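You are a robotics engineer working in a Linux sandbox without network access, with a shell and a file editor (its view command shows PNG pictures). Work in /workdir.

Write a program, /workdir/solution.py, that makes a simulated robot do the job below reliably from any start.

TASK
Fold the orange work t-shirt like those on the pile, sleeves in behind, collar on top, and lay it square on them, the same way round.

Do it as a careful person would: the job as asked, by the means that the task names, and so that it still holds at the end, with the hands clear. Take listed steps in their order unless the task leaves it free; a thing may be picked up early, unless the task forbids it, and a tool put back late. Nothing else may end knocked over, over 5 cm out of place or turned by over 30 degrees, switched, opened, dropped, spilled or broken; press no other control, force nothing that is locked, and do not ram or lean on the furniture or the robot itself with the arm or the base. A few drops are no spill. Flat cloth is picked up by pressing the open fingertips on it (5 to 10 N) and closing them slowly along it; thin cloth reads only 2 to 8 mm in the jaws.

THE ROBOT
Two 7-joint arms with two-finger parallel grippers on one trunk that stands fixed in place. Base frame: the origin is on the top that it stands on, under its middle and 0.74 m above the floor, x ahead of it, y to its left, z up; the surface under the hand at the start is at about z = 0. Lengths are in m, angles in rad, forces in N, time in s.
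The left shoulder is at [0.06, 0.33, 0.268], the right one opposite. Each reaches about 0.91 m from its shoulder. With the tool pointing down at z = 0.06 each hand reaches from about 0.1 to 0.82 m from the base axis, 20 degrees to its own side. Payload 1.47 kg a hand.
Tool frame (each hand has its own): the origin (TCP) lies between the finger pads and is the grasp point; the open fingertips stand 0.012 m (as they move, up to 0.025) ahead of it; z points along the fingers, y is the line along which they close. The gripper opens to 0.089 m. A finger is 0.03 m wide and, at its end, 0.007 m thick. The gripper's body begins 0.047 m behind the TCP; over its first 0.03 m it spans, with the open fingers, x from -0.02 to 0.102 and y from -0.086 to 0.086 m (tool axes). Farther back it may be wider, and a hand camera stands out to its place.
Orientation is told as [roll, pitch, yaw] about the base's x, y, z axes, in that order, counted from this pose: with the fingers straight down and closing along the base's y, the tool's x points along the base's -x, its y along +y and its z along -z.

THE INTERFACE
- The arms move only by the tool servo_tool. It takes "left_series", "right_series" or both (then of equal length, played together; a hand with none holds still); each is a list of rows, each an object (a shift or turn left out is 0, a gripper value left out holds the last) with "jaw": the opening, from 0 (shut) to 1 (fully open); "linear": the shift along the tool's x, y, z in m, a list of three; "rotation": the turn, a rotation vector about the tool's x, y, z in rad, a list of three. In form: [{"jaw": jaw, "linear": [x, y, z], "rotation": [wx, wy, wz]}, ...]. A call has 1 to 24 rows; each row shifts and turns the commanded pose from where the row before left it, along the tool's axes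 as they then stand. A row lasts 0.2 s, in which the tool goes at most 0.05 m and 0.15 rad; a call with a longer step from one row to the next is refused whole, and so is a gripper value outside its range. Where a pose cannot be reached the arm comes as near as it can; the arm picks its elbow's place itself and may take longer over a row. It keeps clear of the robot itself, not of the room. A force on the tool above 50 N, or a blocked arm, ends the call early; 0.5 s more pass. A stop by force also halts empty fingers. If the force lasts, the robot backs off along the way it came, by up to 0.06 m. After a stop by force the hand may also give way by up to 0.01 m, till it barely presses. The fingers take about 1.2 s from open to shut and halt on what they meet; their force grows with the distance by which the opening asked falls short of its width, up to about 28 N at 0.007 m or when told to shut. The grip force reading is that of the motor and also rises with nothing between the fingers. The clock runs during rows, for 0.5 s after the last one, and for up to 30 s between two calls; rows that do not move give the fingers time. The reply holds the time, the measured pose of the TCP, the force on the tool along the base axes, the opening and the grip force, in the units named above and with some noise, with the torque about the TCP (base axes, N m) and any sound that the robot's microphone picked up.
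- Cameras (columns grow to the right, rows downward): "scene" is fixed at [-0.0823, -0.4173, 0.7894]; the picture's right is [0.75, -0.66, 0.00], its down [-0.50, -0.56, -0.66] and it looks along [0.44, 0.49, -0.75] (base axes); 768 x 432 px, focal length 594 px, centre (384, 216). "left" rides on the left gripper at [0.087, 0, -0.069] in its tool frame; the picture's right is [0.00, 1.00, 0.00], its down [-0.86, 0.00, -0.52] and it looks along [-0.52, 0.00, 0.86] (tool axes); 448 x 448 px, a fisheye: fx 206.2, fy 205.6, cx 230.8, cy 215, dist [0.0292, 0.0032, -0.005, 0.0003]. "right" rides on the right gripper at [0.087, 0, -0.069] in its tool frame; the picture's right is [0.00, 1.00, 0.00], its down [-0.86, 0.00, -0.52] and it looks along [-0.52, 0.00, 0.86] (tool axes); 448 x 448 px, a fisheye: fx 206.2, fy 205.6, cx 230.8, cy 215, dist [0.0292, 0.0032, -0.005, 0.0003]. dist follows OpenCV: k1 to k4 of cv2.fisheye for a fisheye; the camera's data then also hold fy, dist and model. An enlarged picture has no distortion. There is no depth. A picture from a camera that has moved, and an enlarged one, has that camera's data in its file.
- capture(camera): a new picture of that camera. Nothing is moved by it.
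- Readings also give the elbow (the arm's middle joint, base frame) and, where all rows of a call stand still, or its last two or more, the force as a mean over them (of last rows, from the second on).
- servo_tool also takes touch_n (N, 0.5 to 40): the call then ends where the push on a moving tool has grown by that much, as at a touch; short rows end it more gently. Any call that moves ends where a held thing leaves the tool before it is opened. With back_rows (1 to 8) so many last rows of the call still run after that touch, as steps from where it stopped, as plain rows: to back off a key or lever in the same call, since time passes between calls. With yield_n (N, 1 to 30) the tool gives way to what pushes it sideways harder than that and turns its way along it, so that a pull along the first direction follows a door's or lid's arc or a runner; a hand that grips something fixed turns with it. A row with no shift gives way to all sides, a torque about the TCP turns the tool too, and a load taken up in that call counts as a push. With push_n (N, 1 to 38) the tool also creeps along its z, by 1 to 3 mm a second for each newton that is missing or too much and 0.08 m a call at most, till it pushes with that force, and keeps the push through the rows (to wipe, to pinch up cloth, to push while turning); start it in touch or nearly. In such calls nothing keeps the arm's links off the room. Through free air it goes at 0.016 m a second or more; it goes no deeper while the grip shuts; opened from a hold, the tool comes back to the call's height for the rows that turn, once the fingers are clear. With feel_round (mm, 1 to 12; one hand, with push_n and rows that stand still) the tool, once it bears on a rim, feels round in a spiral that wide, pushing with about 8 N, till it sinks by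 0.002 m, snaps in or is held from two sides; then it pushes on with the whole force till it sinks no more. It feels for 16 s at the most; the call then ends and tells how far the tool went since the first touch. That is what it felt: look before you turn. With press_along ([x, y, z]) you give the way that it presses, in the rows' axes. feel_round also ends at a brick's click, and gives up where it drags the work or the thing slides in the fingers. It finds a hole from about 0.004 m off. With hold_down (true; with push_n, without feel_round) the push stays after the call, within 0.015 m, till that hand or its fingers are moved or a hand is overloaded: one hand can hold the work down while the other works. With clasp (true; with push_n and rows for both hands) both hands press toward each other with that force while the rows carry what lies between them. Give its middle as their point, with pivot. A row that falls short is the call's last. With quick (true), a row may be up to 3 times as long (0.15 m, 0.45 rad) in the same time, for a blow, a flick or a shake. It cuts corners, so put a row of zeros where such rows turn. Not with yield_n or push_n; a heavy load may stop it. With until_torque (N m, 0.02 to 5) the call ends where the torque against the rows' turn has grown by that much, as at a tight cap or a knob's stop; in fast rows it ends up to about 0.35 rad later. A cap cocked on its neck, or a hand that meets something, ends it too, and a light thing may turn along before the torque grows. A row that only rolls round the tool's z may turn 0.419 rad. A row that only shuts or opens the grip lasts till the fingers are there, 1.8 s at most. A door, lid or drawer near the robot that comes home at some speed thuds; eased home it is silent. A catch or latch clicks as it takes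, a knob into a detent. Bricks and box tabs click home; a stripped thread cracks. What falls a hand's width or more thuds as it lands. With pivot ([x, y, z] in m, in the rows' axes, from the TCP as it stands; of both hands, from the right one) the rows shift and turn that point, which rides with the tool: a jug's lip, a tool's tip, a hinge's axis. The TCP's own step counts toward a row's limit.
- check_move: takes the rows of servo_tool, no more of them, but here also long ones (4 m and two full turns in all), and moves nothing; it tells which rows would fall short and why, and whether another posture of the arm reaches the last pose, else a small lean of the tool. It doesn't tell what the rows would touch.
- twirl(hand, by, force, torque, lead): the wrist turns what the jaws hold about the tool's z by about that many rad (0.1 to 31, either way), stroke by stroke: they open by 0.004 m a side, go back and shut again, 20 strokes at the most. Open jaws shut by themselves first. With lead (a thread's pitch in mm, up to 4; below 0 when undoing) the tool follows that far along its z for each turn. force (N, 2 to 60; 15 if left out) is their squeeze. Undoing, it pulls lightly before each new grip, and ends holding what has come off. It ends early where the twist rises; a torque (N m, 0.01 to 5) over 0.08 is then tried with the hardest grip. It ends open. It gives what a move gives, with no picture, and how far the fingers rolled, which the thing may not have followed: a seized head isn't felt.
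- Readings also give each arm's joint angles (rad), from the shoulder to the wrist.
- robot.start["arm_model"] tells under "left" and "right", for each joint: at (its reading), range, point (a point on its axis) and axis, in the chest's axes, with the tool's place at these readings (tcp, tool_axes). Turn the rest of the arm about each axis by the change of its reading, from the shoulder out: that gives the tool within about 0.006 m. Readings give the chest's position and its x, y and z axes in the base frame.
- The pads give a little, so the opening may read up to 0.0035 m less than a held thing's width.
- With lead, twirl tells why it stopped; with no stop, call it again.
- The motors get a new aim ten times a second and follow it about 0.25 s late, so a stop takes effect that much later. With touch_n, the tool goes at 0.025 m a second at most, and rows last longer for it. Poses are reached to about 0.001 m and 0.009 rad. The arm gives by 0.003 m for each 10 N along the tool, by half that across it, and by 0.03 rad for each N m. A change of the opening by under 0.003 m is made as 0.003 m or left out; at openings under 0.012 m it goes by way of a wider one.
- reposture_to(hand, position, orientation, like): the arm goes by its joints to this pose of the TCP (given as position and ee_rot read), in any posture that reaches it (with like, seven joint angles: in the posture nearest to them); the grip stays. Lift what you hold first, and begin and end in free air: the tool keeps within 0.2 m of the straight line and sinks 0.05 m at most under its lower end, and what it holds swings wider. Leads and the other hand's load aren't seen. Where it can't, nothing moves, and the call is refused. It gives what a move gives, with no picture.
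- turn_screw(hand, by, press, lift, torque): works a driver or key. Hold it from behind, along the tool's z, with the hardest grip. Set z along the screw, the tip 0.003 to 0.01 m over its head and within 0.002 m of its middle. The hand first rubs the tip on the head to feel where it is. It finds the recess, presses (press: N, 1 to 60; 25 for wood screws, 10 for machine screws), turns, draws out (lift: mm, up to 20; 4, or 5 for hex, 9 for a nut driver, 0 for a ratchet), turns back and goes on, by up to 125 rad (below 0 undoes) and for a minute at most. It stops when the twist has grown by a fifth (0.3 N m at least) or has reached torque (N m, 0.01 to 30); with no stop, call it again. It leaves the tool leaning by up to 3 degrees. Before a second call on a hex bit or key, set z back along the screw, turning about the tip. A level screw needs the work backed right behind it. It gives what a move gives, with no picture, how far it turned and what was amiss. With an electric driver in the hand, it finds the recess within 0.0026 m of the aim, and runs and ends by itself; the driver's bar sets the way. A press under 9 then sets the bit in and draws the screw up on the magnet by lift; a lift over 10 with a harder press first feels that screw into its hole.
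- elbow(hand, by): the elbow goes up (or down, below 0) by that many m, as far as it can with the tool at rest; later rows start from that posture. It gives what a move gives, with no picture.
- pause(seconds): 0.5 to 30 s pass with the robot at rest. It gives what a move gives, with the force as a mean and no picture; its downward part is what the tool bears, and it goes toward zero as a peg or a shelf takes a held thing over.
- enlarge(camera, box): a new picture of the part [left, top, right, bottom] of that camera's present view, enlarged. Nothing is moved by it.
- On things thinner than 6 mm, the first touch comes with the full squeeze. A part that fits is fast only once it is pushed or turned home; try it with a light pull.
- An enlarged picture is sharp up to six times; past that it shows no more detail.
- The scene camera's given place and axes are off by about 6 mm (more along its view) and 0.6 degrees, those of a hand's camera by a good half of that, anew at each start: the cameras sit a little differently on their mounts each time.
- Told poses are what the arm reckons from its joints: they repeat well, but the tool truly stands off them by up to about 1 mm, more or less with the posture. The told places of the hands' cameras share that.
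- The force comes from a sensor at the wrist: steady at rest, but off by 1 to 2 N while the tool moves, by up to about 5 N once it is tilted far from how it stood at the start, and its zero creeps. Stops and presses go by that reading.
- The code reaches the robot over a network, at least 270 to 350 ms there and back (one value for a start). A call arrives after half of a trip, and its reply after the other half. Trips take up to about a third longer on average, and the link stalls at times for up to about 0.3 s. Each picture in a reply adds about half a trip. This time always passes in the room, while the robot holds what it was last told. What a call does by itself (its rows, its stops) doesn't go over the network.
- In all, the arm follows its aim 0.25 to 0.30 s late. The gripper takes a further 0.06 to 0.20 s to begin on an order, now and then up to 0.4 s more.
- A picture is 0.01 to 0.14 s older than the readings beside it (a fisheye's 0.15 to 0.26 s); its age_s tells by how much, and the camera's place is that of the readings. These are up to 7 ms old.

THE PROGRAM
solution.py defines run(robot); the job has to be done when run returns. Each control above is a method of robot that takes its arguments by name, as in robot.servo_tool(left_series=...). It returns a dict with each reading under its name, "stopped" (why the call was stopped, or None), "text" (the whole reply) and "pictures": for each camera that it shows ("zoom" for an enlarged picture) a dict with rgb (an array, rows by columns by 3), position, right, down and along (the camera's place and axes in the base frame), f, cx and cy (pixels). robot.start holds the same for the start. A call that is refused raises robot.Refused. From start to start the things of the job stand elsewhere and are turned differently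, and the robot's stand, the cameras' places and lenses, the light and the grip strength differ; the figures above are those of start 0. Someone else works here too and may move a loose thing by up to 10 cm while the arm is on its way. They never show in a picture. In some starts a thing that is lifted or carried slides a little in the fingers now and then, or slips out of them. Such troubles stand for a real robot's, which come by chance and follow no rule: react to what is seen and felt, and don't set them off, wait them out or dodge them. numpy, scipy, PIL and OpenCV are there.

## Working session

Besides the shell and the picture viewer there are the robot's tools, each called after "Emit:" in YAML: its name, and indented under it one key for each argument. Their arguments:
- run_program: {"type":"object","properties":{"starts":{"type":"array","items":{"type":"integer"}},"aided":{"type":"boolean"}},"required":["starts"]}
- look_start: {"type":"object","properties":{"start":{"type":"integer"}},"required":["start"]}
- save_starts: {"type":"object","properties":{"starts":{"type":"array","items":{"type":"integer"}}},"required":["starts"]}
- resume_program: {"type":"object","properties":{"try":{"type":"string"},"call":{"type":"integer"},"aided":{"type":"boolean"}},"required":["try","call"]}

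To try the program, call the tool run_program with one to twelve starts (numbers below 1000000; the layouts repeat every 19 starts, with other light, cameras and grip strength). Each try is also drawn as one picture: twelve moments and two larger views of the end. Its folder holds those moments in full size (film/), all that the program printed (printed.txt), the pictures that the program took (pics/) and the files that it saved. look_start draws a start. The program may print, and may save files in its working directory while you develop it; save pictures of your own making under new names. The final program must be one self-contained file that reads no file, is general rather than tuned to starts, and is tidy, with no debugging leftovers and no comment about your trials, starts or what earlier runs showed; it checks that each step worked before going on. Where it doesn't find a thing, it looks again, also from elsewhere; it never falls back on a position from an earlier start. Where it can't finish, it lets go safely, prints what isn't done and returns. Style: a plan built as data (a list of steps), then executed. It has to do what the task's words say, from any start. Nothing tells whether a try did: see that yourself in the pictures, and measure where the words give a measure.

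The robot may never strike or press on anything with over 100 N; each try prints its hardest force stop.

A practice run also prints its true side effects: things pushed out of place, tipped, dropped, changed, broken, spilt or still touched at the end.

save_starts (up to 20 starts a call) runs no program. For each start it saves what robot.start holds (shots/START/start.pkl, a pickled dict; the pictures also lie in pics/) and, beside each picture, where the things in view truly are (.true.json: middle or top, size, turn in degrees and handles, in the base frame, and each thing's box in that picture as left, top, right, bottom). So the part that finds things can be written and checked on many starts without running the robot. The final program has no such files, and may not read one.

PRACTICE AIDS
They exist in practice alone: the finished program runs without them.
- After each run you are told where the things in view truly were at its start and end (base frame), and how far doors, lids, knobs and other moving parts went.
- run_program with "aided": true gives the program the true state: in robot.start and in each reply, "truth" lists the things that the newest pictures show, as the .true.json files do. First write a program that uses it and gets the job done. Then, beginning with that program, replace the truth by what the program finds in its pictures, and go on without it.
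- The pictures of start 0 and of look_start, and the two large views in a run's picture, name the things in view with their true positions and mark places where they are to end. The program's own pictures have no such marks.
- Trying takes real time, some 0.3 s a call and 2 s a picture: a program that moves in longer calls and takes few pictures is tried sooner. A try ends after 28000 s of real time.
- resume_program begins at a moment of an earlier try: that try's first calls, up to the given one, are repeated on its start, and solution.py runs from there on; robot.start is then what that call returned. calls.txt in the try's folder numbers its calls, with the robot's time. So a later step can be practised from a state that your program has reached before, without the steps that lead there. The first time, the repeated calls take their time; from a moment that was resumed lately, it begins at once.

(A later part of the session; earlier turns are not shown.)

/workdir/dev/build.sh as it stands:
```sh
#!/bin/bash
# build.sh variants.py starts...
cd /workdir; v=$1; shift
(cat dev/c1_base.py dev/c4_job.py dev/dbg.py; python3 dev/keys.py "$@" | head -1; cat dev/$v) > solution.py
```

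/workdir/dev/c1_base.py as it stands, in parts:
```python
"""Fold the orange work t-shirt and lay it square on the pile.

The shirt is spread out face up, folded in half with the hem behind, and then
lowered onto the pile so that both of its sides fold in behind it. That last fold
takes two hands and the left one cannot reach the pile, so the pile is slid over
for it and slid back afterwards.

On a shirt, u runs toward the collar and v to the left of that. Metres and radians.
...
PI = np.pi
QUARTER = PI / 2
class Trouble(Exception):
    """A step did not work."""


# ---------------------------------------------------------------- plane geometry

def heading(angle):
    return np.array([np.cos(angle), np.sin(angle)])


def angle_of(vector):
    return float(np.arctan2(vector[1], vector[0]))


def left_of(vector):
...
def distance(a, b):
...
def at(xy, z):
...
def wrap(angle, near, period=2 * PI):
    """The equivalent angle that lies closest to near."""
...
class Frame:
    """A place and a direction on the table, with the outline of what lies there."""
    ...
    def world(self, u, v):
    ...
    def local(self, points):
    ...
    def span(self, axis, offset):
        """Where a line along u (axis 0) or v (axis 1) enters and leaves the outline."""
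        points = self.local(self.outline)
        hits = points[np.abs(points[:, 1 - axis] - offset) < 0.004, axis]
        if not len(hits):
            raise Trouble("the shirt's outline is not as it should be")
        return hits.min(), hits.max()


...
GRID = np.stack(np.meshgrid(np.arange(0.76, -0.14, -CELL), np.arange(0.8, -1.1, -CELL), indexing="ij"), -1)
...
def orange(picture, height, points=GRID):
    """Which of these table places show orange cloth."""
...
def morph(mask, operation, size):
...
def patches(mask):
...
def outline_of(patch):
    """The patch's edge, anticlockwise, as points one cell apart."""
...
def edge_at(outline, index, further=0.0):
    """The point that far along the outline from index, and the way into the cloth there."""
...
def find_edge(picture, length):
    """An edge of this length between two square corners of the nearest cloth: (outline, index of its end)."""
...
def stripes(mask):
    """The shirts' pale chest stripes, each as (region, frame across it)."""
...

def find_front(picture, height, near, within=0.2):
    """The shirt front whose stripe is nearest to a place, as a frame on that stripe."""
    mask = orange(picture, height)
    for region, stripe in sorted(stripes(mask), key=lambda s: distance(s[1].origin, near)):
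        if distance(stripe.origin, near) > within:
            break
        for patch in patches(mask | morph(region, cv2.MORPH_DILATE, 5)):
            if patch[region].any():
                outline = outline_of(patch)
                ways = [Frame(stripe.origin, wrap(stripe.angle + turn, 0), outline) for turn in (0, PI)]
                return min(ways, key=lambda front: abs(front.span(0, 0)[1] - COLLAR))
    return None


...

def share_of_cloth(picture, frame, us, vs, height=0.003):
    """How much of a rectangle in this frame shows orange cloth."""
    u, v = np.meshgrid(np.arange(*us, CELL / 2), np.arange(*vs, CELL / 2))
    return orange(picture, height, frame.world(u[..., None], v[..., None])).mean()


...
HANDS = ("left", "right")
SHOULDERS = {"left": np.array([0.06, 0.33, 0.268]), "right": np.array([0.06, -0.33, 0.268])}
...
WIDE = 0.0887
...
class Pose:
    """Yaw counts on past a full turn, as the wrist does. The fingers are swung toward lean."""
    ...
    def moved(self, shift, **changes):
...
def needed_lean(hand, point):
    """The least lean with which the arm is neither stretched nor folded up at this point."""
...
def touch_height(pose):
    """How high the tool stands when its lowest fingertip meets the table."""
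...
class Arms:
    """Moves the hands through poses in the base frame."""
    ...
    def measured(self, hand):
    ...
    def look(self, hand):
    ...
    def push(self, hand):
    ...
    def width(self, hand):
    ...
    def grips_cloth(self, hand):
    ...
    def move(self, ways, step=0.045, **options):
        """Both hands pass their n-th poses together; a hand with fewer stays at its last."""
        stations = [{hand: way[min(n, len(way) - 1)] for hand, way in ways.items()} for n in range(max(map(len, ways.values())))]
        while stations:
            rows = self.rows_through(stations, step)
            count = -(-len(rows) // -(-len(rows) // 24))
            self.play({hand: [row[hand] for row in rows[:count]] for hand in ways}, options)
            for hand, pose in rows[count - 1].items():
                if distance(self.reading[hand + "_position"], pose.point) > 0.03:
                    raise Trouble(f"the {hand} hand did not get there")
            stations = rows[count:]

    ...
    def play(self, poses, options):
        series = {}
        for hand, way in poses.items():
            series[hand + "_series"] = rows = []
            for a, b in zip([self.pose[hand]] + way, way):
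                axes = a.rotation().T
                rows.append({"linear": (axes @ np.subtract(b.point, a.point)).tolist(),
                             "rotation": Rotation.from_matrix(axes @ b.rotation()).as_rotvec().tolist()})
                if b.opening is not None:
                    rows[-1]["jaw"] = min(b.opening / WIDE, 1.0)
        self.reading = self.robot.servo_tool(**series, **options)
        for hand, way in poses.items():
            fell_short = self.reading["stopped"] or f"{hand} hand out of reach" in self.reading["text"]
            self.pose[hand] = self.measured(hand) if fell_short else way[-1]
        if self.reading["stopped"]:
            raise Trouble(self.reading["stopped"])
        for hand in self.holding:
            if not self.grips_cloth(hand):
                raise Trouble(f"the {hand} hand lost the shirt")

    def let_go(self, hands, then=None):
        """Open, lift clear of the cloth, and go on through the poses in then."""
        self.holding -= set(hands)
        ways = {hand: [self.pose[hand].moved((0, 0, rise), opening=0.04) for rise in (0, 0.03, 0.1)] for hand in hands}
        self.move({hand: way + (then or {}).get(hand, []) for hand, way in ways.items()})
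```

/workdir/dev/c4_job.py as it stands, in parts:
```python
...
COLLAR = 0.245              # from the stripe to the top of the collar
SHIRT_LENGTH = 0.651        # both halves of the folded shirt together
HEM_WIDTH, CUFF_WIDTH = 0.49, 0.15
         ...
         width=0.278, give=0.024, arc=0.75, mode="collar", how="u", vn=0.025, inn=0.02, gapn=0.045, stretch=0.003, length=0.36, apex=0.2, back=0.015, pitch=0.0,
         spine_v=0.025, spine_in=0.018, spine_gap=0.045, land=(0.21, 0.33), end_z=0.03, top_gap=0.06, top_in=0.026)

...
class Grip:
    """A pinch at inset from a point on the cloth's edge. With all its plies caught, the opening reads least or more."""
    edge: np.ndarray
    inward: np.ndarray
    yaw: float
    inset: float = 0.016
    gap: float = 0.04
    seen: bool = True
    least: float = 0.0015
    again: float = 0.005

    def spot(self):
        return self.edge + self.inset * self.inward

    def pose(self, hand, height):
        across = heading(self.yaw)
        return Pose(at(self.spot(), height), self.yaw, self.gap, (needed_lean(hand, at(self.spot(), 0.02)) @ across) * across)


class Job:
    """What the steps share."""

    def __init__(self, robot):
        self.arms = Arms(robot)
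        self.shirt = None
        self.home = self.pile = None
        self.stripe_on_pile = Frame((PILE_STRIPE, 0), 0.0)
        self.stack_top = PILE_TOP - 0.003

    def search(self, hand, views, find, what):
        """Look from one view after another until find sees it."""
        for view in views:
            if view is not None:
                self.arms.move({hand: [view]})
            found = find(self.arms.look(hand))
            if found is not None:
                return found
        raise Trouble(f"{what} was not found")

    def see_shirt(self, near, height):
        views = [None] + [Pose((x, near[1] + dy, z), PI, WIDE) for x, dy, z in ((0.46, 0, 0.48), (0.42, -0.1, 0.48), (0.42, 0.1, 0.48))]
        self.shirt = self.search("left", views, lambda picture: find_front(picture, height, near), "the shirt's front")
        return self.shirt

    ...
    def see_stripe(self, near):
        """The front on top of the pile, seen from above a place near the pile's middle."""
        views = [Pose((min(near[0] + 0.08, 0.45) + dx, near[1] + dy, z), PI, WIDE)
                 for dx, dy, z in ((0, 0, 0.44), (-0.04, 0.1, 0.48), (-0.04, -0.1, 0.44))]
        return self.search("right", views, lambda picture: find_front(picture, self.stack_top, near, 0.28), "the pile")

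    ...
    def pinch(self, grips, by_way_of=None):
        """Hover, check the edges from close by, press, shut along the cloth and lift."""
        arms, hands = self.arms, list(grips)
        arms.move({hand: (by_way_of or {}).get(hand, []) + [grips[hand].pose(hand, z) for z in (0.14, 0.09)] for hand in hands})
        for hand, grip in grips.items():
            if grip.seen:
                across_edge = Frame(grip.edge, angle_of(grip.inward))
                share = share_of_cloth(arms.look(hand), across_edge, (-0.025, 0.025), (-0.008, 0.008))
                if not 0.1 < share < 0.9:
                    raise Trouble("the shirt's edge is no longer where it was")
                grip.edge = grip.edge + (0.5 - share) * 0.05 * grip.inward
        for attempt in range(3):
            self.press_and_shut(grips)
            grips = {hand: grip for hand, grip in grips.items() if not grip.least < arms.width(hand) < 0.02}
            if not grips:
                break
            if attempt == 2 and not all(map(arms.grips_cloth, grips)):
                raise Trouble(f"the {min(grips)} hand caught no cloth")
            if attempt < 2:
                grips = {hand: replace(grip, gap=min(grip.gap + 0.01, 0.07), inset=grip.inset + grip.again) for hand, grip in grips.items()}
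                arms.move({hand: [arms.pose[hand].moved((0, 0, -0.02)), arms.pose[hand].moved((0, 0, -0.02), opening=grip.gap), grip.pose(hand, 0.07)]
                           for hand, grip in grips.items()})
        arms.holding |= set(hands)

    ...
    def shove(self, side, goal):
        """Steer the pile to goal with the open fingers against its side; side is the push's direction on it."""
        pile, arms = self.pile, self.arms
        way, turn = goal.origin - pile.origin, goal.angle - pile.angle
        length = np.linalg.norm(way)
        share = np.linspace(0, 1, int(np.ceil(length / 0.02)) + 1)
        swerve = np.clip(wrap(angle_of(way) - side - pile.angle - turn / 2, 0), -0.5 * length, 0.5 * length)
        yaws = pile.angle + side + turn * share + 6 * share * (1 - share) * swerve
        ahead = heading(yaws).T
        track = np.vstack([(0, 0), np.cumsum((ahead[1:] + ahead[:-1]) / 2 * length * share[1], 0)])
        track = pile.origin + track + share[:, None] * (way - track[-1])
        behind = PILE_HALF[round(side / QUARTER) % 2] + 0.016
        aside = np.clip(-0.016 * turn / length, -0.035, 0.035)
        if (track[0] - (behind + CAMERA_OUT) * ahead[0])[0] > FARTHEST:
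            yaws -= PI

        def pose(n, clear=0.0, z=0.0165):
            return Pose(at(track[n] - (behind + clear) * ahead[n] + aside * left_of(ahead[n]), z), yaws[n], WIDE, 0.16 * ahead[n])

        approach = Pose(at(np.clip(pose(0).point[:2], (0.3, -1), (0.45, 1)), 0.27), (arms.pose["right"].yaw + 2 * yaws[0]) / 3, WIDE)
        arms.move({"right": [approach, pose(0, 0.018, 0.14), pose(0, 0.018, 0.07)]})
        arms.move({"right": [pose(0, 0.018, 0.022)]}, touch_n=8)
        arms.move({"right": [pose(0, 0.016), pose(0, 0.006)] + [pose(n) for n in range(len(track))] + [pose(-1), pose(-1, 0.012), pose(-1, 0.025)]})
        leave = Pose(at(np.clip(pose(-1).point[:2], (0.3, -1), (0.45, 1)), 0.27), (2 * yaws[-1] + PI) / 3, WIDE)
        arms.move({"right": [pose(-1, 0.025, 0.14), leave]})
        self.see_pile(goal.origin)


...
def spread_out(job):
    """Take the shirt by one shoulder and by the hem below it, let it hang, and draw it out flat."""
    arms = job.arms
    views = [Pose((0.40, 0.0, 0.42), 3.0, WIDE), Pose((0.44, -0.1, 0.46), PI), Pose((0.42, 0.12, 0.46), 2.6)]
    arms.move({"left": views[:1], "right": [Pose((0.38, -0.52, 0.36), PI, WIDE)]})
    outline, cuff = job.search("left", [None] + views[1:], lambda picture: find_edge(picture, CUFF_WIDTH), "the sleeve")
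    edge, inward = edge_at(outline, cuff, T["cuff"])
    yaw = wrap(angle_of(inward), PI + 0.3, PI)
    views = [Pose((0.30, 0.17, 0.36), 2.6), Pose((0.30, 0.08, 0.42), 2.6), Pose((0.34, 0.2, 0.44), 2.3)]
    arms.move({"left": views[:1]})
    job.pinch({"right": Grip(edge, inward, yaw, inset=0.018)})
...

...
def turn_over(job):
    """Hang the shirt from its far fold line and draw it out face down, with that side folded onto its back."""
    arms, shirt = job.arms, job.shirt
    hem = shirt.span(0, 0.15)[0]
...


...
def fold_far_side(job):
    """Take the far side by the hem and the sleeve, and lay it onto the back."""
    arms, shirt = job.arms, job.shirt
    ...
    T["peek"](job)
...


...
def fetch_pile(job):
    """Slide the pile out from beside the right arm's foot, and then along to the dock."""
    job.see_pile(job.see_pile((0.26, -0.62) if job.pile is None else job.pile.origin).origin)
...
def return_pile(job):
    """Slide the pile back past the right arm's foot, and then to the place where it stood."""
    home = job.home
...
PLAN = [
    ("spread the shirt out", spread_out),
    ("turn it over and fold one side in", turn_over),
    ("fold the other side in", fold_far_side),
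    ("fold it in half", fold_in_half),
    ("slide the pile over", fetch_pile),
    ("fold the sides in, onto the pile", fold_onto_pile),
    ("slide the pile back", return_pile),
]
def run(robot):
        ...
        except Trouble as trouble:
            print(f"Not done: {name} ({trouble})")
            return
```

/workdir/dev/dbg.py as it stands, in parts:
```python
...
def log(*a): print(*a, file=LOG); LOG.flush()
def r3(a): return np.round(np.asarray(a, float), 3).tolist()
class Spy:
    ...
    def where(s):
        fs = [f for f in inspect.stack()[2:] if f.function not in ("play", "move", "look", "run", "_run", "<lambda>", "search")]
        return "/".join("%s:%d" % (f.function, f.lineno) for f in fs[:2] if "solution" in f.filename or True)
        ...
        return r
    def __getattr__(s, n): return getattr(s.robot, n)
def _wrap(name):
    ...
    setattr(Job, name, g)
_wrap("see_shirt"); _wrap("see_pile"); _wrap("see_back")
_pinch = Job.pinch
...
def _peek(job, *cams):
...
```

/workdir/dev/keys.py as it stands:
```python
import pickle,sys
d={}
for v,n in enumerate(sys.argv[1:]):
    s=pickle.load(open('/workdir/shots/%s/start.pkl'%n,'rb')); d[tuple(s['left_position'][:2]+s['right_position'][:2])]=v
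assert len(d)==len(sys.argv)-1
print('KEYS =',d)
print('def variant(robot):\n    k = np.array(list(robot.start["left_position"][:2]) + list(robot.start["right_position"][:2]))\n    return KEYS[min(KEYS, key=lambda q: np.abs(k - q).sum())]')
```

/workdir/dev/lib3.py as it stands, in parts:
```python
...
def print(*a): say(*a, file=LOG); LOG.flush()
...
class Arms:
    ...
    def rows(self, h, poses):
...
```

```bash
cd /workdir; cp dev/c1_base.py dev/c1_base_024.py; python3 - <<'E'
s=open('dev/c1_base.py').read()
s=s.replace('''"""Fold the orange work t-shirt and lay it square on the pile.

The shirt is spread out face up, folded in half with the hem behind, and then
lowered onto the pile so that both of its sides fold in behind it. That last fold
takes two hands and the left one cannot reach the pile, so the pile is slid over
for it and slid back afterwards.
''','''"""Fold the orange work t-shirt and lay it square on the pile.

The shirt is spread out and turned face down, both sides are folded onto its back,
and the collar half is folded over the hem half. Laying it on the pile takes two
hands and the left one cannot reach the pile, so the pile is slid over for that and
slid back afterwards.
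''')
s=s.replace('''    """A step did not work."""

''','''    """A step did not work."""


class Slip(Trouble):
    """The cloth left the fingers."""


def require(condition, complaint):
    if not condition:
        raise Trouble(complaint)

''',1)
s=s.replace('''        if not len(hits):
            raise Trouble("the shirt's outline is not as it should be")
        return hits.min(), hits.max()
''','''        require(len(hits), "the shirt's outline is not as it should be")
        return np.array([hits.min(), hits.max()])

    def fitted(self, across):
        """The frame whose u runs along the outline's right side (across 0) or its middle (across 0.5)."""
        us = self.local(self.outline)[:, 0]
        along = us.min() + np.ptp(us) * np.linspace(0.12, 0.88, 13)
        slant, offset = np.polyfit(along, [self.span(1, u) @ (1 - across, across) for u in along], 1)
        return Frame(self.world(0, offset), self.angle + slant, self.outline)
''')
a=s.index('def find_front('); b=s.index('def share_of_cloth')
s=s[:a]+'''def find_front(picture, height, near, within, least_y=-2.0):
    """The shirt front whose stripe is nearest to a place, as a frame on that stripe."""
    mask = orange(picture, height) & (GRID[..., 1] > least_y)
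    for region, stripe in sorted(stripes(mask), key=lambda s: distance(s[1].origin, near)):
        if distance(stripe.origin, near) > within:
            break
        for patch in patches(mask | morph(region, cv2.MORPH_DILATE, 5)):
            if patch[region].any():
                outline = outline_of(patch)
                ways = [Frame(stripe.origin, wrap(stripe.angle + turn, 0), outline) for turn in (0, PI)]
                front = min(ways, key=lambda way: abs(way.span(0, 0)[1] - COLLAR))
                if -0.08 < front.span(0, 0)[1] - COLLAR < 0.04:
                    return front
    return None


def find_back(picture, near):
    """The face-down shirt at a place, as a frame on its middle with u toward the robot's right."""
    mask = orange(picture, 0.008)
    cloths = [patch for patch in patches(mask) if distance(GRID[patch].mean(0), near) < 0.2]
    if not cloths or any(distance(stripe.origin, near) < 0.3 for _, stripe in stripes(mask)):
        return None
    outline = outline_of(max(cloths, key=np.sum))
    middle, _, degrees = cv2.minAreaRect(outline.astype("f4"))
    return Frame(middle, wrap(np.radians(degrees), -QUARTER, QUARTER), outline).fitted(0.5)


'''+s[b:]
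s=s.replace('''            for hand, pose in rows[count - 1].items():
                if distance(self.reading[hand + "_position"], pose.point) > 0.03:
                    raise Trouble(f"the {hand} hand did not get there")
''','''            for hand, pose in rows[count - 1].items():
                require(distance(self.reading[hand + "_position"], pose.point) < 0.03, f"the {hand} hand did not get there")
''')
s=s.replace('''            raise Trouble(self.reading["stopped"])
        for hand in self.holding:
            if not self.grips_cloth(hand):
                raise Trouble(f"the {hand} hand lost the shirt")
''','''            raise (Slip if "left the tool" in self.reading["stopped"] else Trouble)(self.reading["stopped"])
        for hand in self.holding:
            require(self.grips_cloth(hand), f"the {hand} hand lost the shirt")

    def right_elbows(self):
        """Bring an elbow that has drifted aside back above its arm, if that hand is in free air."""
        for hand, mirror in zip(HANDS, (-1, 1)):
            joints, pose = self.reading[hand + "_joint angles"], self.pose[hand]
            if abs(joints[2]) > 0.5 and pose.point[2] > 0.2:
                bearing = angle_of(np.subtract(pose.point, SHOULDERS[hand]))
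                like = [mirror * bearing, joints[1], 0.0, joints[3], 0.0, joints[5], mirror * (bearing + PI - pose.yaw)]
                self.reading = self.robot.reposture_to(hand=hand, position=self.reading[hand + "_position"],
                                                       orientation=self.reading[hand + "_ee_rot"], like=like)
                self.pose[hand] = self.measured(hand)
''').replace('right_elbows','raise_elbows')
a=s.index('    def let_go(')
s=s[:a]+'''    def let_go(self, then, draw=(0.0, 0.0)):
        """Open while drawing aside, lift clear of the cloth, and go on through the poses in then."""
        self.holding.clear()
        self.move({hand: [self.pose[hand].moved(at(share * np.array(draw), rise), opening=0.04)
                          for share, rise in ((0.5, 0), (1, 0.03), (1, 0.1))] + then[hand] for hand in HANDS})
'''
open('dev/c1_base.py','w').write(s)
E
cat > dev/c5_job.py <<'E'


# ---------------------------------------------------------------- the shirt and the pile

COLLAR = 0.245              # from the stripe to the top of the collar
HEM_WIDTH, CUFF_WIDTH = 0.49, 0.15
PILE_HALF = (0.186, 0.143)
PILE_TOP = 0.039
PILE_STRIPE = -0.08         # from the pile's middle to its stripe
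CREASE_Y = -0.005           # where the shirt is folded in half
DOCK = Frame((0.395, -0.2), 0.02)       # where both hands reach the pile
FARTHEST = 0.65             # no part of a hand goes farther toward the wall
CAMERA_OUT = 0.155          # how far a pushing hand's camera stands out behind it
PARKED = {"left": Pose((0.42, 0.2, 0.44), PI, WIDE), "right": Pose((0.38, -0.52, 0.36), PI, WIDE)}

T = dict(width=0.256, near=0.212, slant=0.06, far_z=0.452, give=dict(left=0.002, right=0.024), arc=0.75,
         vn=0.025, inn=0.022, gapn=0.05, stretch=0.004, half=0.338, apex=0.24,
         apart=0.18, spine_in=0.018, spine_gap=0.045, land=(0.195, 0.33), end=-0.15, end_z=0.04, draw=0.0)


@dataclass
class Grip:
    """A pinch at inset from a point on the cloth's edge. With all its plies caught, the opening reads least or more."""
    edge: np.ndarray
    inward: np.ndarray
    yaw: float
    inset: float = 0.016
    gap: float = 0.04
    least: float = 0.0015

    def spot(self):
        return self.edge + self.inset * self.inward

    def pose(self, hand, height):
        across = heading(self.yaw)
        return Pose(at(self.spot(), height), self.yaw, self.gap, (needed_lean(hand, at(self.spot(), 0.02)) @ across) * across)

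    def deeper(self):
        return replace(self, gap=min(self.gap + 0.01, 0.07), inset=self.inset + 0.005)


class Job:
    """What the steps share."""

    def __init__(self, robot):
        self.arms = Arms(robot)
        self.shirt = None
        self.home = self.pile = None
        self.stripe_on_pile = Frame((PILE_STRIPE, 0), 0.0)
        self.stack_top = PILE_TOP - 0.003

    def attempt(self, action, *arguments):
        """Whether the action goes through."""
        try:
            action(*arguments)
        except (Trouble, self.arms.robot.Refused):
            return False
        return True

    def search(self, hand, views, find, what):
        """Look from one view after another until find sees it."""
        for view in views:
            if distance(self.arms.pose[hand].point, view.point) > 0.01:
                self.arms.move({hand: [view]})
            found = find(self.arms.look(hand))
            if found is not None:
                return found
        raise Trouble(f"{what} was not found")

    def see_shirt(self, y, find, what):
        views = [Pose((x, y + dy, z), PI, WIDE) for x, dy, z in ((0.43, 0, 0.44), (0.46, -0.08, 0.48), (0.40, 0.08, 0.48))]
        self.shirt = self.search("left", views, find, what)
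        return self.shirt

    def see_stripe(self, near):
        """The front on top of the pile, seen from above a place near the pile's middle."""
        views = [Pose((min(near[0] + 0.08, 0.45) + dx, near[1] + dy, z), PI, WIDE)
                 for dx, dy, z in ((0, 0, 0.44), (-0.04, 0.1, 0.48), (-0.04, -0.1, 0.44))]
        return self.search("right", views, lambda picture: find_front(picture, self.stack_top, near, 0.26), "the pile")

    def see_pile(self, near):
        front, stripe = self.see_stripe(near), self.stripe_on_pile
        turned = Frame(front.origin, front.angle - stripe.angle)
        self.pile = Frame(turned.world(*-stripe.origin), turned.angle, front.outline)
        return self.pile

    def pinch(self, grips, by_way_of):
        """Hover, check the edges from close by, and pinch until each hand has all its plies."""
        arms, hands = self.arms, list(grips)
        arms.move({hand: by_way_of.get(hand, []) + [grips[hand].pose(hand, z) for z in (0.14, 0.09)] for hand in hands})
        for hand, grip in grips.items():
            across_edge = Frame(grip.edge, angle_of(grip.inward))
            share = share_of_cloth(arms.look(hand), across_edge, (-0.025, 0.025), (-0.008, 0.008))
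            require(0.1 < share < 0.9, "the shirt's edge is no longer where it was")
            grip.edge = grip.edge + (0.5 - share) * 0.05 * grip.inward
        self.press_and_shut(grips)
        for _ in range(2):
            grips = {hand: grip.deeper() for hand, grip in grips.items() if not grip.least < arms.width(hand) < 0.02}
            if grips:
                arms.move({hand: [arms.pose[hand].moved((0, 0, -0.02), opening=opening) for opening in (None, grip.gap)]
                           + [grip.pose(hand, 0.07)] for hand, grip in grips.items()})
                self.press_and_shut(grips)
        require(all(map(arms.grips_cloth, hands)), "a hand caught no cloth")
        arms.holding |= set(hands)

    def press_and_shut(self, grips):
        """Press the open fingertips on the cloth, shut them slowly along it, and lift a little."""
        arms = self.arms
        free = {hand: arms.push(hand) for hand in grips}
        down = {hand: grip.pose(hand, touch_height(grip.pose(hand, 0))) for hand, grip in grips.items()}
        arms.move({hand: [pose.moved((0, 0, z)) for z in (0.035, 0.018, 0.009, 0.004, 0)] for hand, pose in down.items()})
        ways = {}
        for hand, grip in grips.items():
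            ease = np.clip(0.0003 * (arms.push(hand) - free[hand] - 9), -0.001, 0.005)
            ways[hand] = [down[hand].moved((0, 0, ease), opening=grip.gap * share) for share in (1, 0.75, 0.5, 0, 0)]
            ways[hand] += [ways[hand][-1].moved((0, 0, z)) for z in (0.002, 0.012, 0.03)]
        try:
            arms.move(ways)
        except Slip:
            arms.move({hand: way[-1:] for hand, way in ways.items()})

    def carrier(self, stretch):
        """The middle between the hands, and a function that gives their poses for places of it and turns from now."""
        held = dict(self.arms.pose)
        middle = np.mean([held[hand].point[:2] for hand in HANDS], 0)

        def poses(*stations):
            ways = {hand: [] for hand in HANDS}
            for hand, pose in held.items():
                arm = pose.point[:2] - middle
                for xy, z, turn, *lean in stations:
                    point = at(xy + (np.linalg.norm(arm) + stretch) * heading(angle_of(arm) + turn), z)
                    ways[hand].append(Pose(point, pose.yaw + turn, None, needed_lean(hand, point) + (sum(lean), 0)))
            return ways
        return middle, poses

    def shove(self, side, goal):
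        """Steer the pile to goal with the open fingers against its side; side is the push's direction on it."""
        pile, arms = self.pile, self.arms
        way, turn = goal.origin - pile.origin, goal.angle - pile.angle
        length = np.linalg.norm(way)
        share = np.linspace(0, 1, int(np.ceil(length / 0.02)) + 1)
        swerve = np.clip(wrap(angle_of(way) - side - pile.angle - turn / 2, 0), -0.5 * length, 0.5 * length)
        yaws = pile.angle + side + turn * share + 6 * share * (1 - share) * swerve
        ahead = heading(yaws).T
        track = np.vstack([(0, 0), np.cumsum((ahead[1:] + ahead[:-1]) / 2 * length * share[1], 0)])
        track = pile.origin + track + share[:, None] * (way - track[-1])
        behind = PILE_HALF[round(side / QUARTER) % 2] + 0.016
        aside = np.clip(-0.016 * turn / length, -0.035, 0.035)
        if (track[0] - (behind + CAMERA_OUT) * ahead[0])[0] > FARTHEST:
            yaws -= PI

        def pose(n, clear=0.0, z=0.0165):
            return Pose(at(track[n] - (behind + clear) * ahead[n] + aside * left_of(ahead[n]), z), yaws[n], WIDE, 0.16 * ahead[n])

        def above(n, yaw):
            return Pose(at(np.clip(pose(n).point[:2], (0.3, -1), (0.45, 1)), 0.27), (yaw + 2 * yaws[n]) / 3, WIDE)

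        arms.move({"right": [above(0, arms.pose["right"].yaw), pose(0, 0.018, 0.14), pose(0, 0.018, 0.085)]})
        arms.move({"right": [pose(0, 0.018, 0.022)]}, touch_n=8)
        arms.move({"right": [pose(0, 0.016), pose(0, 0.006)] + [pose(n) for n in range(len(track))]
                   + [pose(-1, clear) for clear in (0, 0.012, 0.025)]})
        arms.move({"right": [pose(-1, 0.025, 0.14), above(-1, PI)]})
        self.see_pile(goal.origin)

    def stand_back(self):
        """Set down what is held, let go, and take the hands up and apart."""
        arms = self.arms
        arms.pose = {hand: arms.measured(hand) for hand in HANDS}
        arms.holding.clear()
        high = [hand for hand in HANDS if arms.grips_cloth(hand) and arms.pose[hand].point[2] > 0.1]
        if high:
            self.attempt(arms.move, {hand: [Pose(at(arms.pose[hand].point, 0.09), arms.pose[hand].yaw)] for hand in high})
        self.attempt(arms.move, {hand: [pose.moved((0, 0, rise), opening=max(0.04, arms.width(hand))) for rise in (0, max(0, 0.2 - pose.point[2]))]
                                 for hand, pose in arms.pose.items()})
        apart = {hand: Pose((np.clip(pose.point[0], 0.26, 0.48), PARKED[hand].point[1], 0.3), (pose.yaw + PI) / 2)
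                 for hand, pose in arms.pose.items()}
        self.attempt(arms.move, {hand: [apart[hand], PARKED[hand]] for hand in HANDS})


# ---------------------------------------------------------------- the steps

def spread_out(job):
    """Take the shirt by one shoulder and by the hem below it, let it hang, and draw it out flat."""
    arms = job.arms
    views = [Pose((0.40, 0.0, 0.42), 3.0, WIDE), Pose((0.44, -0.1, 0.46), PI), Pose((0.42, 0.12, 0.46), 2.6)]
    arms.move({"left": views[:1], "right": [PARKED["right"]]})
    outline, cuff = job.search("left", views, lambda picture: find_edge(picture, CUFF_WIDTH), "the sleeve")
    edge, inward = edge_at(outline, cuff, 0.18)
    yaw = wrap(angle_of(inward), PI + 0.3, PI)
    views = [Pose((0.30, 0.17, 0.36), 2.6), Pose((0.30, 0.08, 0.42), 2.6), Pose((0.34, 0.2, 0.44), 2.3)]
    arms.move({"left": views[:1]})
    job.pinch({"right": Grip(edge, inward, yaw, inset=0.018)}, {})
    arms.move({"right": [Pose((0.50, -0.19, 0.16), yaw - 0.4), Pose((0.55, -0.16, 0.34), 2.3)]}, step=0.04)

    outline, corner = job.search("left", views, lambda picture: find_edge(picture, HEM_WIDTH), "the hem")
    flap = next((d for d in np.arange(0.10, 0.2, 0.01) if edge_at(outline, corner, -d)[0][1] > -0.17), 0.2)
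    edge, inward = edge_at(outline, corner, -flap)
    job.pinch({"left": Grip(edge, inward, wrap(angle_of(inward), 2.7, PI))}, {})

    def hem(x, z, lean=None):
        return Pose((x, 0.42, z), QUARTER, lean=lean)

    def shoulder(x, z, lean=None):
        return Pose((x, -0.166, z), QUARTER, lean=lean)

    arms.move({"left": [Pose((0.30, 0.17, 0.22), 2.0), Pose((0.34, 0.35, 0.42), QUARTER), hem(0.36, 0.69 - flap)],
               "right": [Pose((0.45, -0.18, 0.38), 1.9), shoulder(0.36, 0.5), shoulder(0.36, 0.654)]})
    arms.move({"left": [hem(0.50, 0.61 - flap), hem(0.595, 0.52 - flap, (0.45, 0)), hem(0.141 + flap, 0.032)],
               "right": [shoulder(0.50, 0.574), shoulder(0.595, 0.484, (0.45, 0)), shoulder(0.167, 0.032)]}, step=0.035)
    arms.let_go({"left": [Pose((0.45, 0.25, 0.30), 2.3)], "right": [Pose((0.24, -0.26, 0.22), QUARTER)]})


def lies_open(job):
    shirt = job.see_shirt(0.04, lambda picture: find_front(picture, 0.005, (0.38, 0.02), 0.2), "the shirt's front")
    hem = shirt.span(0, 0.14)[0]
    require(abs(shirt.angle + QUARTER) < 0.5 and hem < -0.36 and np.ptp(shirt.span(1, hem + 0.1)) > 0.36, "the shirt does not lie open")


def neck_of(shirt):
    """The middle between the collar's two tips, across the shirt."""
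    u, v = shirt.local(shirt.outline).T
    return np.mean([v[np.argmax(np.where(np.abs(v - tip) < 0.06, u, -1))] for tip in (-0.075, 0.075)])


def turn_over(job):
    """Hang the shirt from its far fold line and draw it out face down, with that side folded onto its back."""
    arms, shirt = job.arms, job.shirt
    hem = shirt.span(0, 0.14)[0]
    at_hem = np.clip(shirt.span(1, hem + 0.04)[1] - (HEM_WIDTH - T["width"]) / 2 + 0.012, 0.115, 0.165)
    at_shoulder = neck_of(shirt) + T["width"] / 2 + 0.012
    hem, shoulder = shirt.span(0, at_hem)[0], shirt.span(0, at_shoulder)[1]
    yaw = wrap(shirt.angle + PI, QUARTER)
    job.pinch({"left": Grip(shirt.world(hem, at_hem), shirt.u, yaw, 0.022, 0.05, least=0.0031),
               "right": Grip(shirt.world(shoulder, at_shoulder), -shirt.u, yaw, least=0.0026)},
              {"left": [Pose((0.46, 0.3, 0.3), 2.2)], "right": [Pose((0.36, -0.22, 0.2), QUARTER)]})
    turn = QUARTER - T["slant"] - angle_of(arms.pose["left"].point - arms.pose["right"].point)
    middle, poses = job.carrier(0.004)
    y = 0.42 - (shoulder - hem) / 2
    arms.move(poses(((0.40, middle[1]), 0.2, turn), ((0.33, y), 0.42, turn), ((0.36, y), 0.57, turn)))
    arms.move(poses(((0.52, y), 0.53, turn), ((0.60, y), T["far_z"], turn, 0.4), ((T["near"], y), 0.03, turn)), step=0.035)
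    arms.let_go({"left": [Pose((0.42, 0.25, 0.30), 2.3)], "right": [Pose((0.32, -0.42, 0.25), 2.0)]})


def lies_face_down(job, narrowest=0.31, widest=0.42):
    shirt = job.see_shirt(0.08, lambda picture: find_back(picture, (0.38, 0.09)), "the shirt's back")
    breadths = [np.ptp(shirt.span(1, u)) for u in (-0.26, -0.16, 0.0)]
    require(np.ptp(shirt.span(0, 0)) > 0.6 and narrowest < min(breadths) and max(breadths) < widest, "the sides are not folded as they should be")


def fold_far_side(job):
    """Take the far side by the hem and the sleeve, and lay it onto the back."""
    arms, shirt = job.arms, job.shirt.fitted(0)
    points = shirt.local(shirt.outline)
    along = {"left": shirt.span(0, 0.3)[0] + 0.024, "right": points[np.argmax(points @ (0.5, 1)), 0] - 0.025}
    edges = {hand: shirt.world(u, shirt.span(1, u)[1]) for hand, u in along.items()}
    yaw = wrap(shirt.angle + PI, QUARTER)
    job.pinch({hand: Grip(edge, -shirt.v, yaw, max(0.016, edge[0] - 0.575), least=0.0026) for hand, edge in edges.items()},
              {"left": [Pose((0.46, 0.3, 0.3), 2.2)], "right": [Pose((0.42, -0.22, 0.22), QUARTER)]})
    ways = {}
    for hand, taut in zip(HANDS, (-0.002, 0.002)):
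        u, v = shirt.local(arms.pose[hand].point[:2])
        travel = 2 * (T["width"] - v) + T["give"][hand]
        top = 0.01 + T["arc"] * (v - T["width"])
        ways[hand] = [Pose(at(shirt.world(u + taut, v + share * travel), z), yaw)
                      for share, z in ((0.4, top), (0.6, top), (0.9, 0.05), (1, 0.038))]
    arms.move(ways, step=0.02)
    arms.let_go({"left": [Pose((0.42, 0.25, 0.30), 2.3)], "right": [Pose((0.32, -0.42, 0.25), 2.3)]})


def lies_as_strip(job):
    lies_face_down(job, 0.21, 0.31)


def fold_in_half(job):
    """Take the shirt by its shoulders, draw it along to the crease's place, and lay the collar half over the hem half."""
    arms, shirt = job.arms, job.shirt
    top = np.mean([shirt.span(0, v)[1] for v in np.linspace(-0.09, 0.09, 9)])
    near, far = shirt.span(1, top - 0.06)
    yaw = wrap(shirt.angle - QUARTER, PI)
    job.pinch({hand: Grip(shirt.world(shirt.span(0, v)[1], v), -shirt.u, yaw, T["inn"], T["gapn"], least=0.0024)
               for hand, v in (("left", far - T["vn"]), ("right", near + T["vn"]))},
              {"left": [Pose((0.48, 0.05, 0.26), yaw)], "right": [Pose((0.26, -0.34, 0.22), yaw)]})
    T["peek"](job)
    crease = top - T["half"]
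    drag = max(0.0, shirt.world(crease, 0)[1] - CREASE_Y)
    ways = {}
    for hand, taut in zip(HANDS, (T["stretch"], -T["stretch"])):
        u, v = shirt.local(arms.pose[hand].point[:2])
        travel = 2 * (crease - 0.017 - u)
        ways[hand] = [Pose(at(shirt.world(u + drag + share * travel, v + taut), z), yaw) for share, z in
                      ((0, 0.055), (0.12, 0.09), (0.42, T["apex"]), (0.6, T["apex"]), (0.93, 0.075), (1, 0.048), (0.985, 0.042))]
    arms.move({hand: way[:1] for hand, way in ways.items()}, step=0.03)
    arms.move({hand: way[1:] for hand, way in ways.items()}, step=0.035)
    T["peek"](job)
    arms.let_go({"left": [Pose((0.48, 0.3, 0.26), PI)], "right": [Pose((0.26, 0.0, 0.22), yaw), Pose((0.42, -0.25, 0.3), PI)]})


def lies_folded(job):
    beside_pile = -2.0 if job.pile is None else job.pile.origin[1] + PILE_HALF[1] + 0.018
    shirt = job.see_shirt(0.17, lambda picture: find_front(picture, 0.018, (0.36, 0.11), 0.16, beside_pile), "the folded shirt")
    crease = shirt.span(0, 0)[0]
    require(abs(shirt.angle - QUARTER) < 0.5 and -0.17 < crease < -0.05 and np.ptp(shirt.span(1, crease + 0.04)) < 0.34,
            "the shirt is not folded in half as it should be")


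def fetch_pile(job):
    """Slide the pile out from beside the right arm's foot, and then along to the dock."""
    dock = Frame((DOCK.origin[0], min(DOCK.origin[1], job.shirt.outline[:, 1].min() - PILE_HALF[1] - 0.04)), DOCK.angle)
    job.see_pile(job.see_pile((0.26, -0.62) if job.pile is None else job.pile.origin).origin)
    job.home = job.home or job.pile
    for _ in range(4):
        pile = job.pile
        if dock.origin[1] - pile.origin[1] < 0.03:
            break
        if pile.origin[0] < dock.origin[0] - 0.04:
            angle = np.clip(0, pile.angle - 0.2, pile.angle + 0.2)
            way = heading((pile.angle + angle) / 2)
            job.shove(0, Frame(pile.origin + (dock.origin[0] - 0.012 - pile.origin[0]) / way[0] * way, angle))
        else:
            job.shove(QUARTER, dock)


def pile_is_docked(job):
    require(job.pile is not None and distance(job.pile.origin, DOCK.origin) < 0.09, "the pile is not in reach of both hands")
    lies_folded(job)


def lay_on_pile(job):
    """Hang the folded shirt from its crease, turn it, and draw it over the pile from the collar's end."""
    arms, pile, shirt = job.arms, job.pile, job.shirt
    middle = shirt.span(1, shirt.span(0, 0)[0] + 0.04).mean()
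    edges = {hand: shirt.world(shirt.span(0, v)[0], v) for hand, v in zip(HANDS, middle + T["apart"] * np.array([0.5, -0.5]))}
    yaw = wrap(shirt.angle + QUARTER, PI)
    job.pinch({hand: Grip(edge, shirt.u, yaw, T["spine_in"], T["spine_gap"], least=0.004) for hand, edge in edges.items()},
              {"left": [Pose((0.24, 0.15, 0.3), yaw)], "right": [Pose((0.48, -0.1, 0.26), yaw)]})
    T["peek"](job)
    turn = pile.angle - shirt.angle
    start, poses = job.carrier(0.002)
    arms.move(poses((start + (0, 0.04), 0.14, 0), (start + (0.02, 0.12), 0.33, 0), (start + (0.04, 0.1), 0.45, 0)), step=0.04)
    T["peek"](job, "scene")
    behind = pile.world(T["land"][0], 0)
    arms.move(poses((pile.world(0.1, 0), PILE_TOP + 0.41, turn)), step=0.04)
    arms.move(poses((behind, PILE_TOP + 0.39, turn, 0.3), (behind, PILE_TOP + T["land"][1], turn, 0.3)), step=0.03)
    T["peek"](job, "scene")
    arms.move(poses((pile.world(T["end"], 0), PILE_TOP + T["end_z"], turn)), step=0.03)
    T["peek"](job)
    arms.let_go({"left": [Pose((0.40, 0.1, 0.3), 2.3), PARKED["left"]], "right": [Pose((0.36, -0.32, 0.27), 2.3)]}, -T["draw"] * pile.u)


def lies_on_pile(job):
    pile = job.pile
    front = job.search("right", [Pose((0.45 + dx, pile.origin[1] + dy, 0.44), PI, WIDE) for dx, dy in ((0, 0), (-0.04, -0.1))],
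                       lambda picture: find_front(picture, PILE_TOP + 0.014, pile.origin, 0.16), "the shirt on the pile")
    job.stripe_on_pile, job.stack_top = Frame(pile.local(front.origin), front.angle - pile.angle), PILE_TOP + 0.014
    job.pile = Frame(pile.origin, pile.angle, front.outline)


def return_pile(job):
    """Slide the pile back past the right arm's foot, and then to the place where it stood."""
    home = job.home
    for _ in range(6):
        pile = job.pile
        ahead, aside = pile.local(home.origin)
        if aside < -0.1:
            out = max(0.0, (0.29 - home.origin[0]) / home.u[0])
            job.shove(3 * QUARTER, Frame(home.world(out, 0), min(home.angle, 0.12)))
        elif ahead < -0.012:
            job.shove(PI, home)
        elif aside > 0.015:
            job.shove(QUARTER, home)
        elif ahead > 0.015:
            job.shove(0, home)
        elif np.hypot(ahead, aside) > 0.035:
            job.shove(3 * QUARTER, home)
        else:
            break


def pile_is_home(job):
    pile = job.see_pile(job.pile.origin)
    require(distance(pile.origin, job.home.origin) < 0.04 and abs(pile.angle - job.home.angle) < 0.35, "the pile is not where it stood")


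PLAN = [
    ("spread the shirt out", spread_out, lies_open),
    ("turn it over and fold one side in", turn_over, lies_face_down),
    ("fold the other side in", fold_far_side, lies_as_strip),
    ("fold it in half", fold_in_half, lies_folded),
    ("slide the pile over", fetch_pile, pile_is_docked),
    ("lay the shirt on the pile", lay_on_pile, lies_on_pile),
    ("slide the pile back", return_pile, pile_is_home),
]


def run(robot):
    job = Job(robot)
    for name, step, check in PLAN:
        try:
            job.attempt(job.arms.raise_elbows)
            step(job)
            check(job)
        except Trouble as trouble:
            print(f"Not done: {name} ({trouble})")
            job.stand_back()
            return
E
sed -i 's/c4_job/c5_job/' dev/build.sh
python3 - <<'E'
s=open('/workdir/dev/dbg.py').read()
s=s.replace('_wrap("see_shirt"); _wrap("see_pile"); _wrap("see_back")','_wrap("see_shirt"); _wrap("see_pile")')
s=s.replace('''    def __getattr__(s, n)''','''    def reposture_to(s, **k):
        h = k["hand"]
        try: r = s.robot.reposture_to(**k)
        except s.robot.Refused as e: log("REPOSTURE refused", h, e); raise
        log("REPOSTURE", h, r3(k["like"]), "->", r3(r[h + "_joint angles"]), r[h + "_position"], r["stopped"]); return r
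    def __getattr__(s, n)''')
s=s.replace('''f.function not in ("play", "move", "look", "run", "_run", "<lambda>", "search")''','''f.function not in ("play", "move", "look", "run", "_run", "<lambda>", "search", "g", "_p", "see_shirt", "attempt", "<module>")''')
open('/workdir/dev/dbg.py','w').write(s)
E
cat > dev/v26.py <<'E'
def side_views(job):
    p = job.pile
    job.arms.move({"right": [Pose((0.40, -0.42, 0.25), PI, WIDE), Pose(at(p.world(-0.06, -0.27), 0.09), PI, WIDE, (0, 0.7))],
                   "left": [Pose((0.40, 0.2, 0.25), PI, WIDE), Pose(at(p.world(-0.06, 0.27), 0.09), PI, WIDE, (0, -0.7))]})
    _peek(job)
    job.arms.move({"right": [Pose((0.40, -0.42, 0.25), PI, WIDE), Pose((0.40, -0.25, 0.32), PI, WIDE)], "left": [Pose((0.40, 0.2, 0.25), PI), PARKED["left"]]})
PLAN.insert(-1, ("side views", side_views, lambda job: None))
W = dict(width=0.268, near=0.205, far_z=0.457)
VARIANTS = [
 dict(),
 dict(apart=0.22, draw=0.03),
 dict(end_z=0.05, draw=0.03, **W),
 dict(end_z=0.033, draw=0.03, apex=0.18),
 dict(apart=0.22, end_z=0.05, inn=0.026, gapn=0.055),
 dict(end_z=0.06, land=(0.19, 0.35), **W),
 dict(apart=0.2, end_z=0.04, draw=0.04, end=-0.14, stretch=0.007),
 dict(spine_in=0.014, spine_gap=0.036, draw=0.02),
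 dict(spine_in=0.024, spine_gap=0.056, draw=0.03, end=-0.145, end_z=0.045),
 dict(width=0.246, near=0.217, far_z=0.447, apart=0.2, draw=0.03),
 dict(end_z=0.05, draw=0.03, land=(0.195, 0.29), apex=0.28),
 dict(draw=0.03, vn=0.02, **W),
]
E
cat dev/mock2.py | head -60; ls shots | tr '\n' ' '
```

```text
import sys,os,pickle,glob,time,importlib.util,numpy as np
sys.path.insert(0,'/workdir/dev'); os.chdir('/workdir/tmp')
import kin, vis
from scipy.spatial.transform import Rotation as Rot
class Refused(Exception): pass
class Mock:
    Refused=Refused
    def __init__(s,n,pics):
        s.start=pickle.load(open('/workdir/shots/%d/start.pkl'%n,'rb')); s.r=dict(s.start); s.pics=list(pics); s.t=0
        s.P={h:(np.array(s.r[h+'_position']),Rot.from_euler('xyz',s.r[h+'_ee_rot']).as_matrix()@kin.DOWN) for h in ('left','right')}; s.calls=0; s.trace=[]
    def reply(s):
        r=dict(s.r); r['time']=s.t; r['text']=''; r['stopped']=None; r.pop('truth',None)
        for h,(p,R) in s.P.items(): r[h+'_position']=p.round(4).tolist(); r[h+'_ee_rot']=Rot.from_matrix(R@kin.DOWN).as_euler('xyz').tolist()
        return r
    def servo_tool(s,left_series=None,right_series=None,**kw):
        n=0
        if left_series and right_series: assert len(left_series)==len(right_series)
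        for i in range(len(left_series or right_series)):
          for h,rows in (('left',left_series),('right',right_series)):
            if not rows: continue
            assert 1<=len(rows)<=24; n=len(rows); w=rows[i]
            p,R=s.P[h]; l=np.array(w.get('linear',(0,0,0))); v=np.array(w.get('rotation',(0,0,0)))
            assert np.linalg.norm(l)<=0.05 and np.linalg.norm(v)<=0.15,(l,v)
            s.P[h]=(p+R@l,R@Rot.from_rotvec(v).as_matrix())
            if 'jaw' in w:
                assert 0<=w['jaw']<=1
                s.r[h+'_width']=max(w['jaw']*0.0887,0.0035); s.r[h+'_grip_force']=28 if w['jaw']==0 else 0
          s.trace.append((s.calls,dict(s.P)))
        s.t+=0.2*n+0.85; s.calls+=1; return s.reply()
    def capture(s,camera):
        r=s.reply(); s.t+=0.5
        import inspect
        if camera=='scene' or any(f.function=='_peek' for f in inspect.stack()): r['pictures']={camera:s.start['pictures'][camera]}; return r
        r['pictures']={camera:vis.load(s.pics.pop(0))}
        return r
    def pause(s,**k): return s.reply()
def solution():
    sp=importlib.util.spec_from_file_location('sol','/workdir/solution.py'); m=importlib.util.module_from_spec(sp); sys.modules['sol']=m; sp.loader.exec_module(m); return m
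def reach(m,start,verbose=True):
    arms={h:kin.Arm(h,start) for h in ('left','right')}; q={h:np.array(start[h+'_joint angles']) for h in arms}; bad={}
    for c,P in m.trace:
        for h,(p,R) in P.items():
            q[h],e=arms[h].ik(p,R,q[h])
            far=max((p+R@np.array(o))[0] for o in [(0.125,0,-0.07),(0,0.086,-0.06),(0,-0.086,-0.06),(0.102,0.03,-0.05),(0.102,-0.03,-0.05)])
            if e>0.003 or far>0.648 or abs(q[h][6])>5.9: bad.setdefault((c,h),[]).append((p.round(2).tolist(),round(e,3),round(far,3),round(q[h][6],1)))
    for k,v in bad.items(): print('  REACH',k,len(v),max(v,key=lambda t:t[1]+t[2]))
if __name__=='__main__':
    n=int(sys.argv[1]); d='/workdir/runs/014_start%d/pics/'%n
    L=sorted(glob.glob(d+'*_left.png'))[1:]; R=sorted(glob.glob(d+'*_right.png'))[1:]
    seq=[L[0],L[0],L[1],L[2],L[3],L[3],L[3],L[5],R[0],R[0],R[2],R[3],L[5],L[5]]+R[4:]+R[-1:]*6
    m=Mock(n,seq); sol=solution()
    if len(sys.argv)>2: sol.KEYS={(0,0,0,0):int(sys.argv[2])}
    else: sol.KEYS={(0,0,0,0):0}
    t=time.process_time(); sol.run(m); print('calls',m.calls,'time',m.t,'cpu',time.process_time()-t); reach(m,m.start)
0 1 10 11 111 12 13 130 14 149 15 16 168 17 18 187 2 206 225 3 35 4 5 54 6 7 73 8 9 92 
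```

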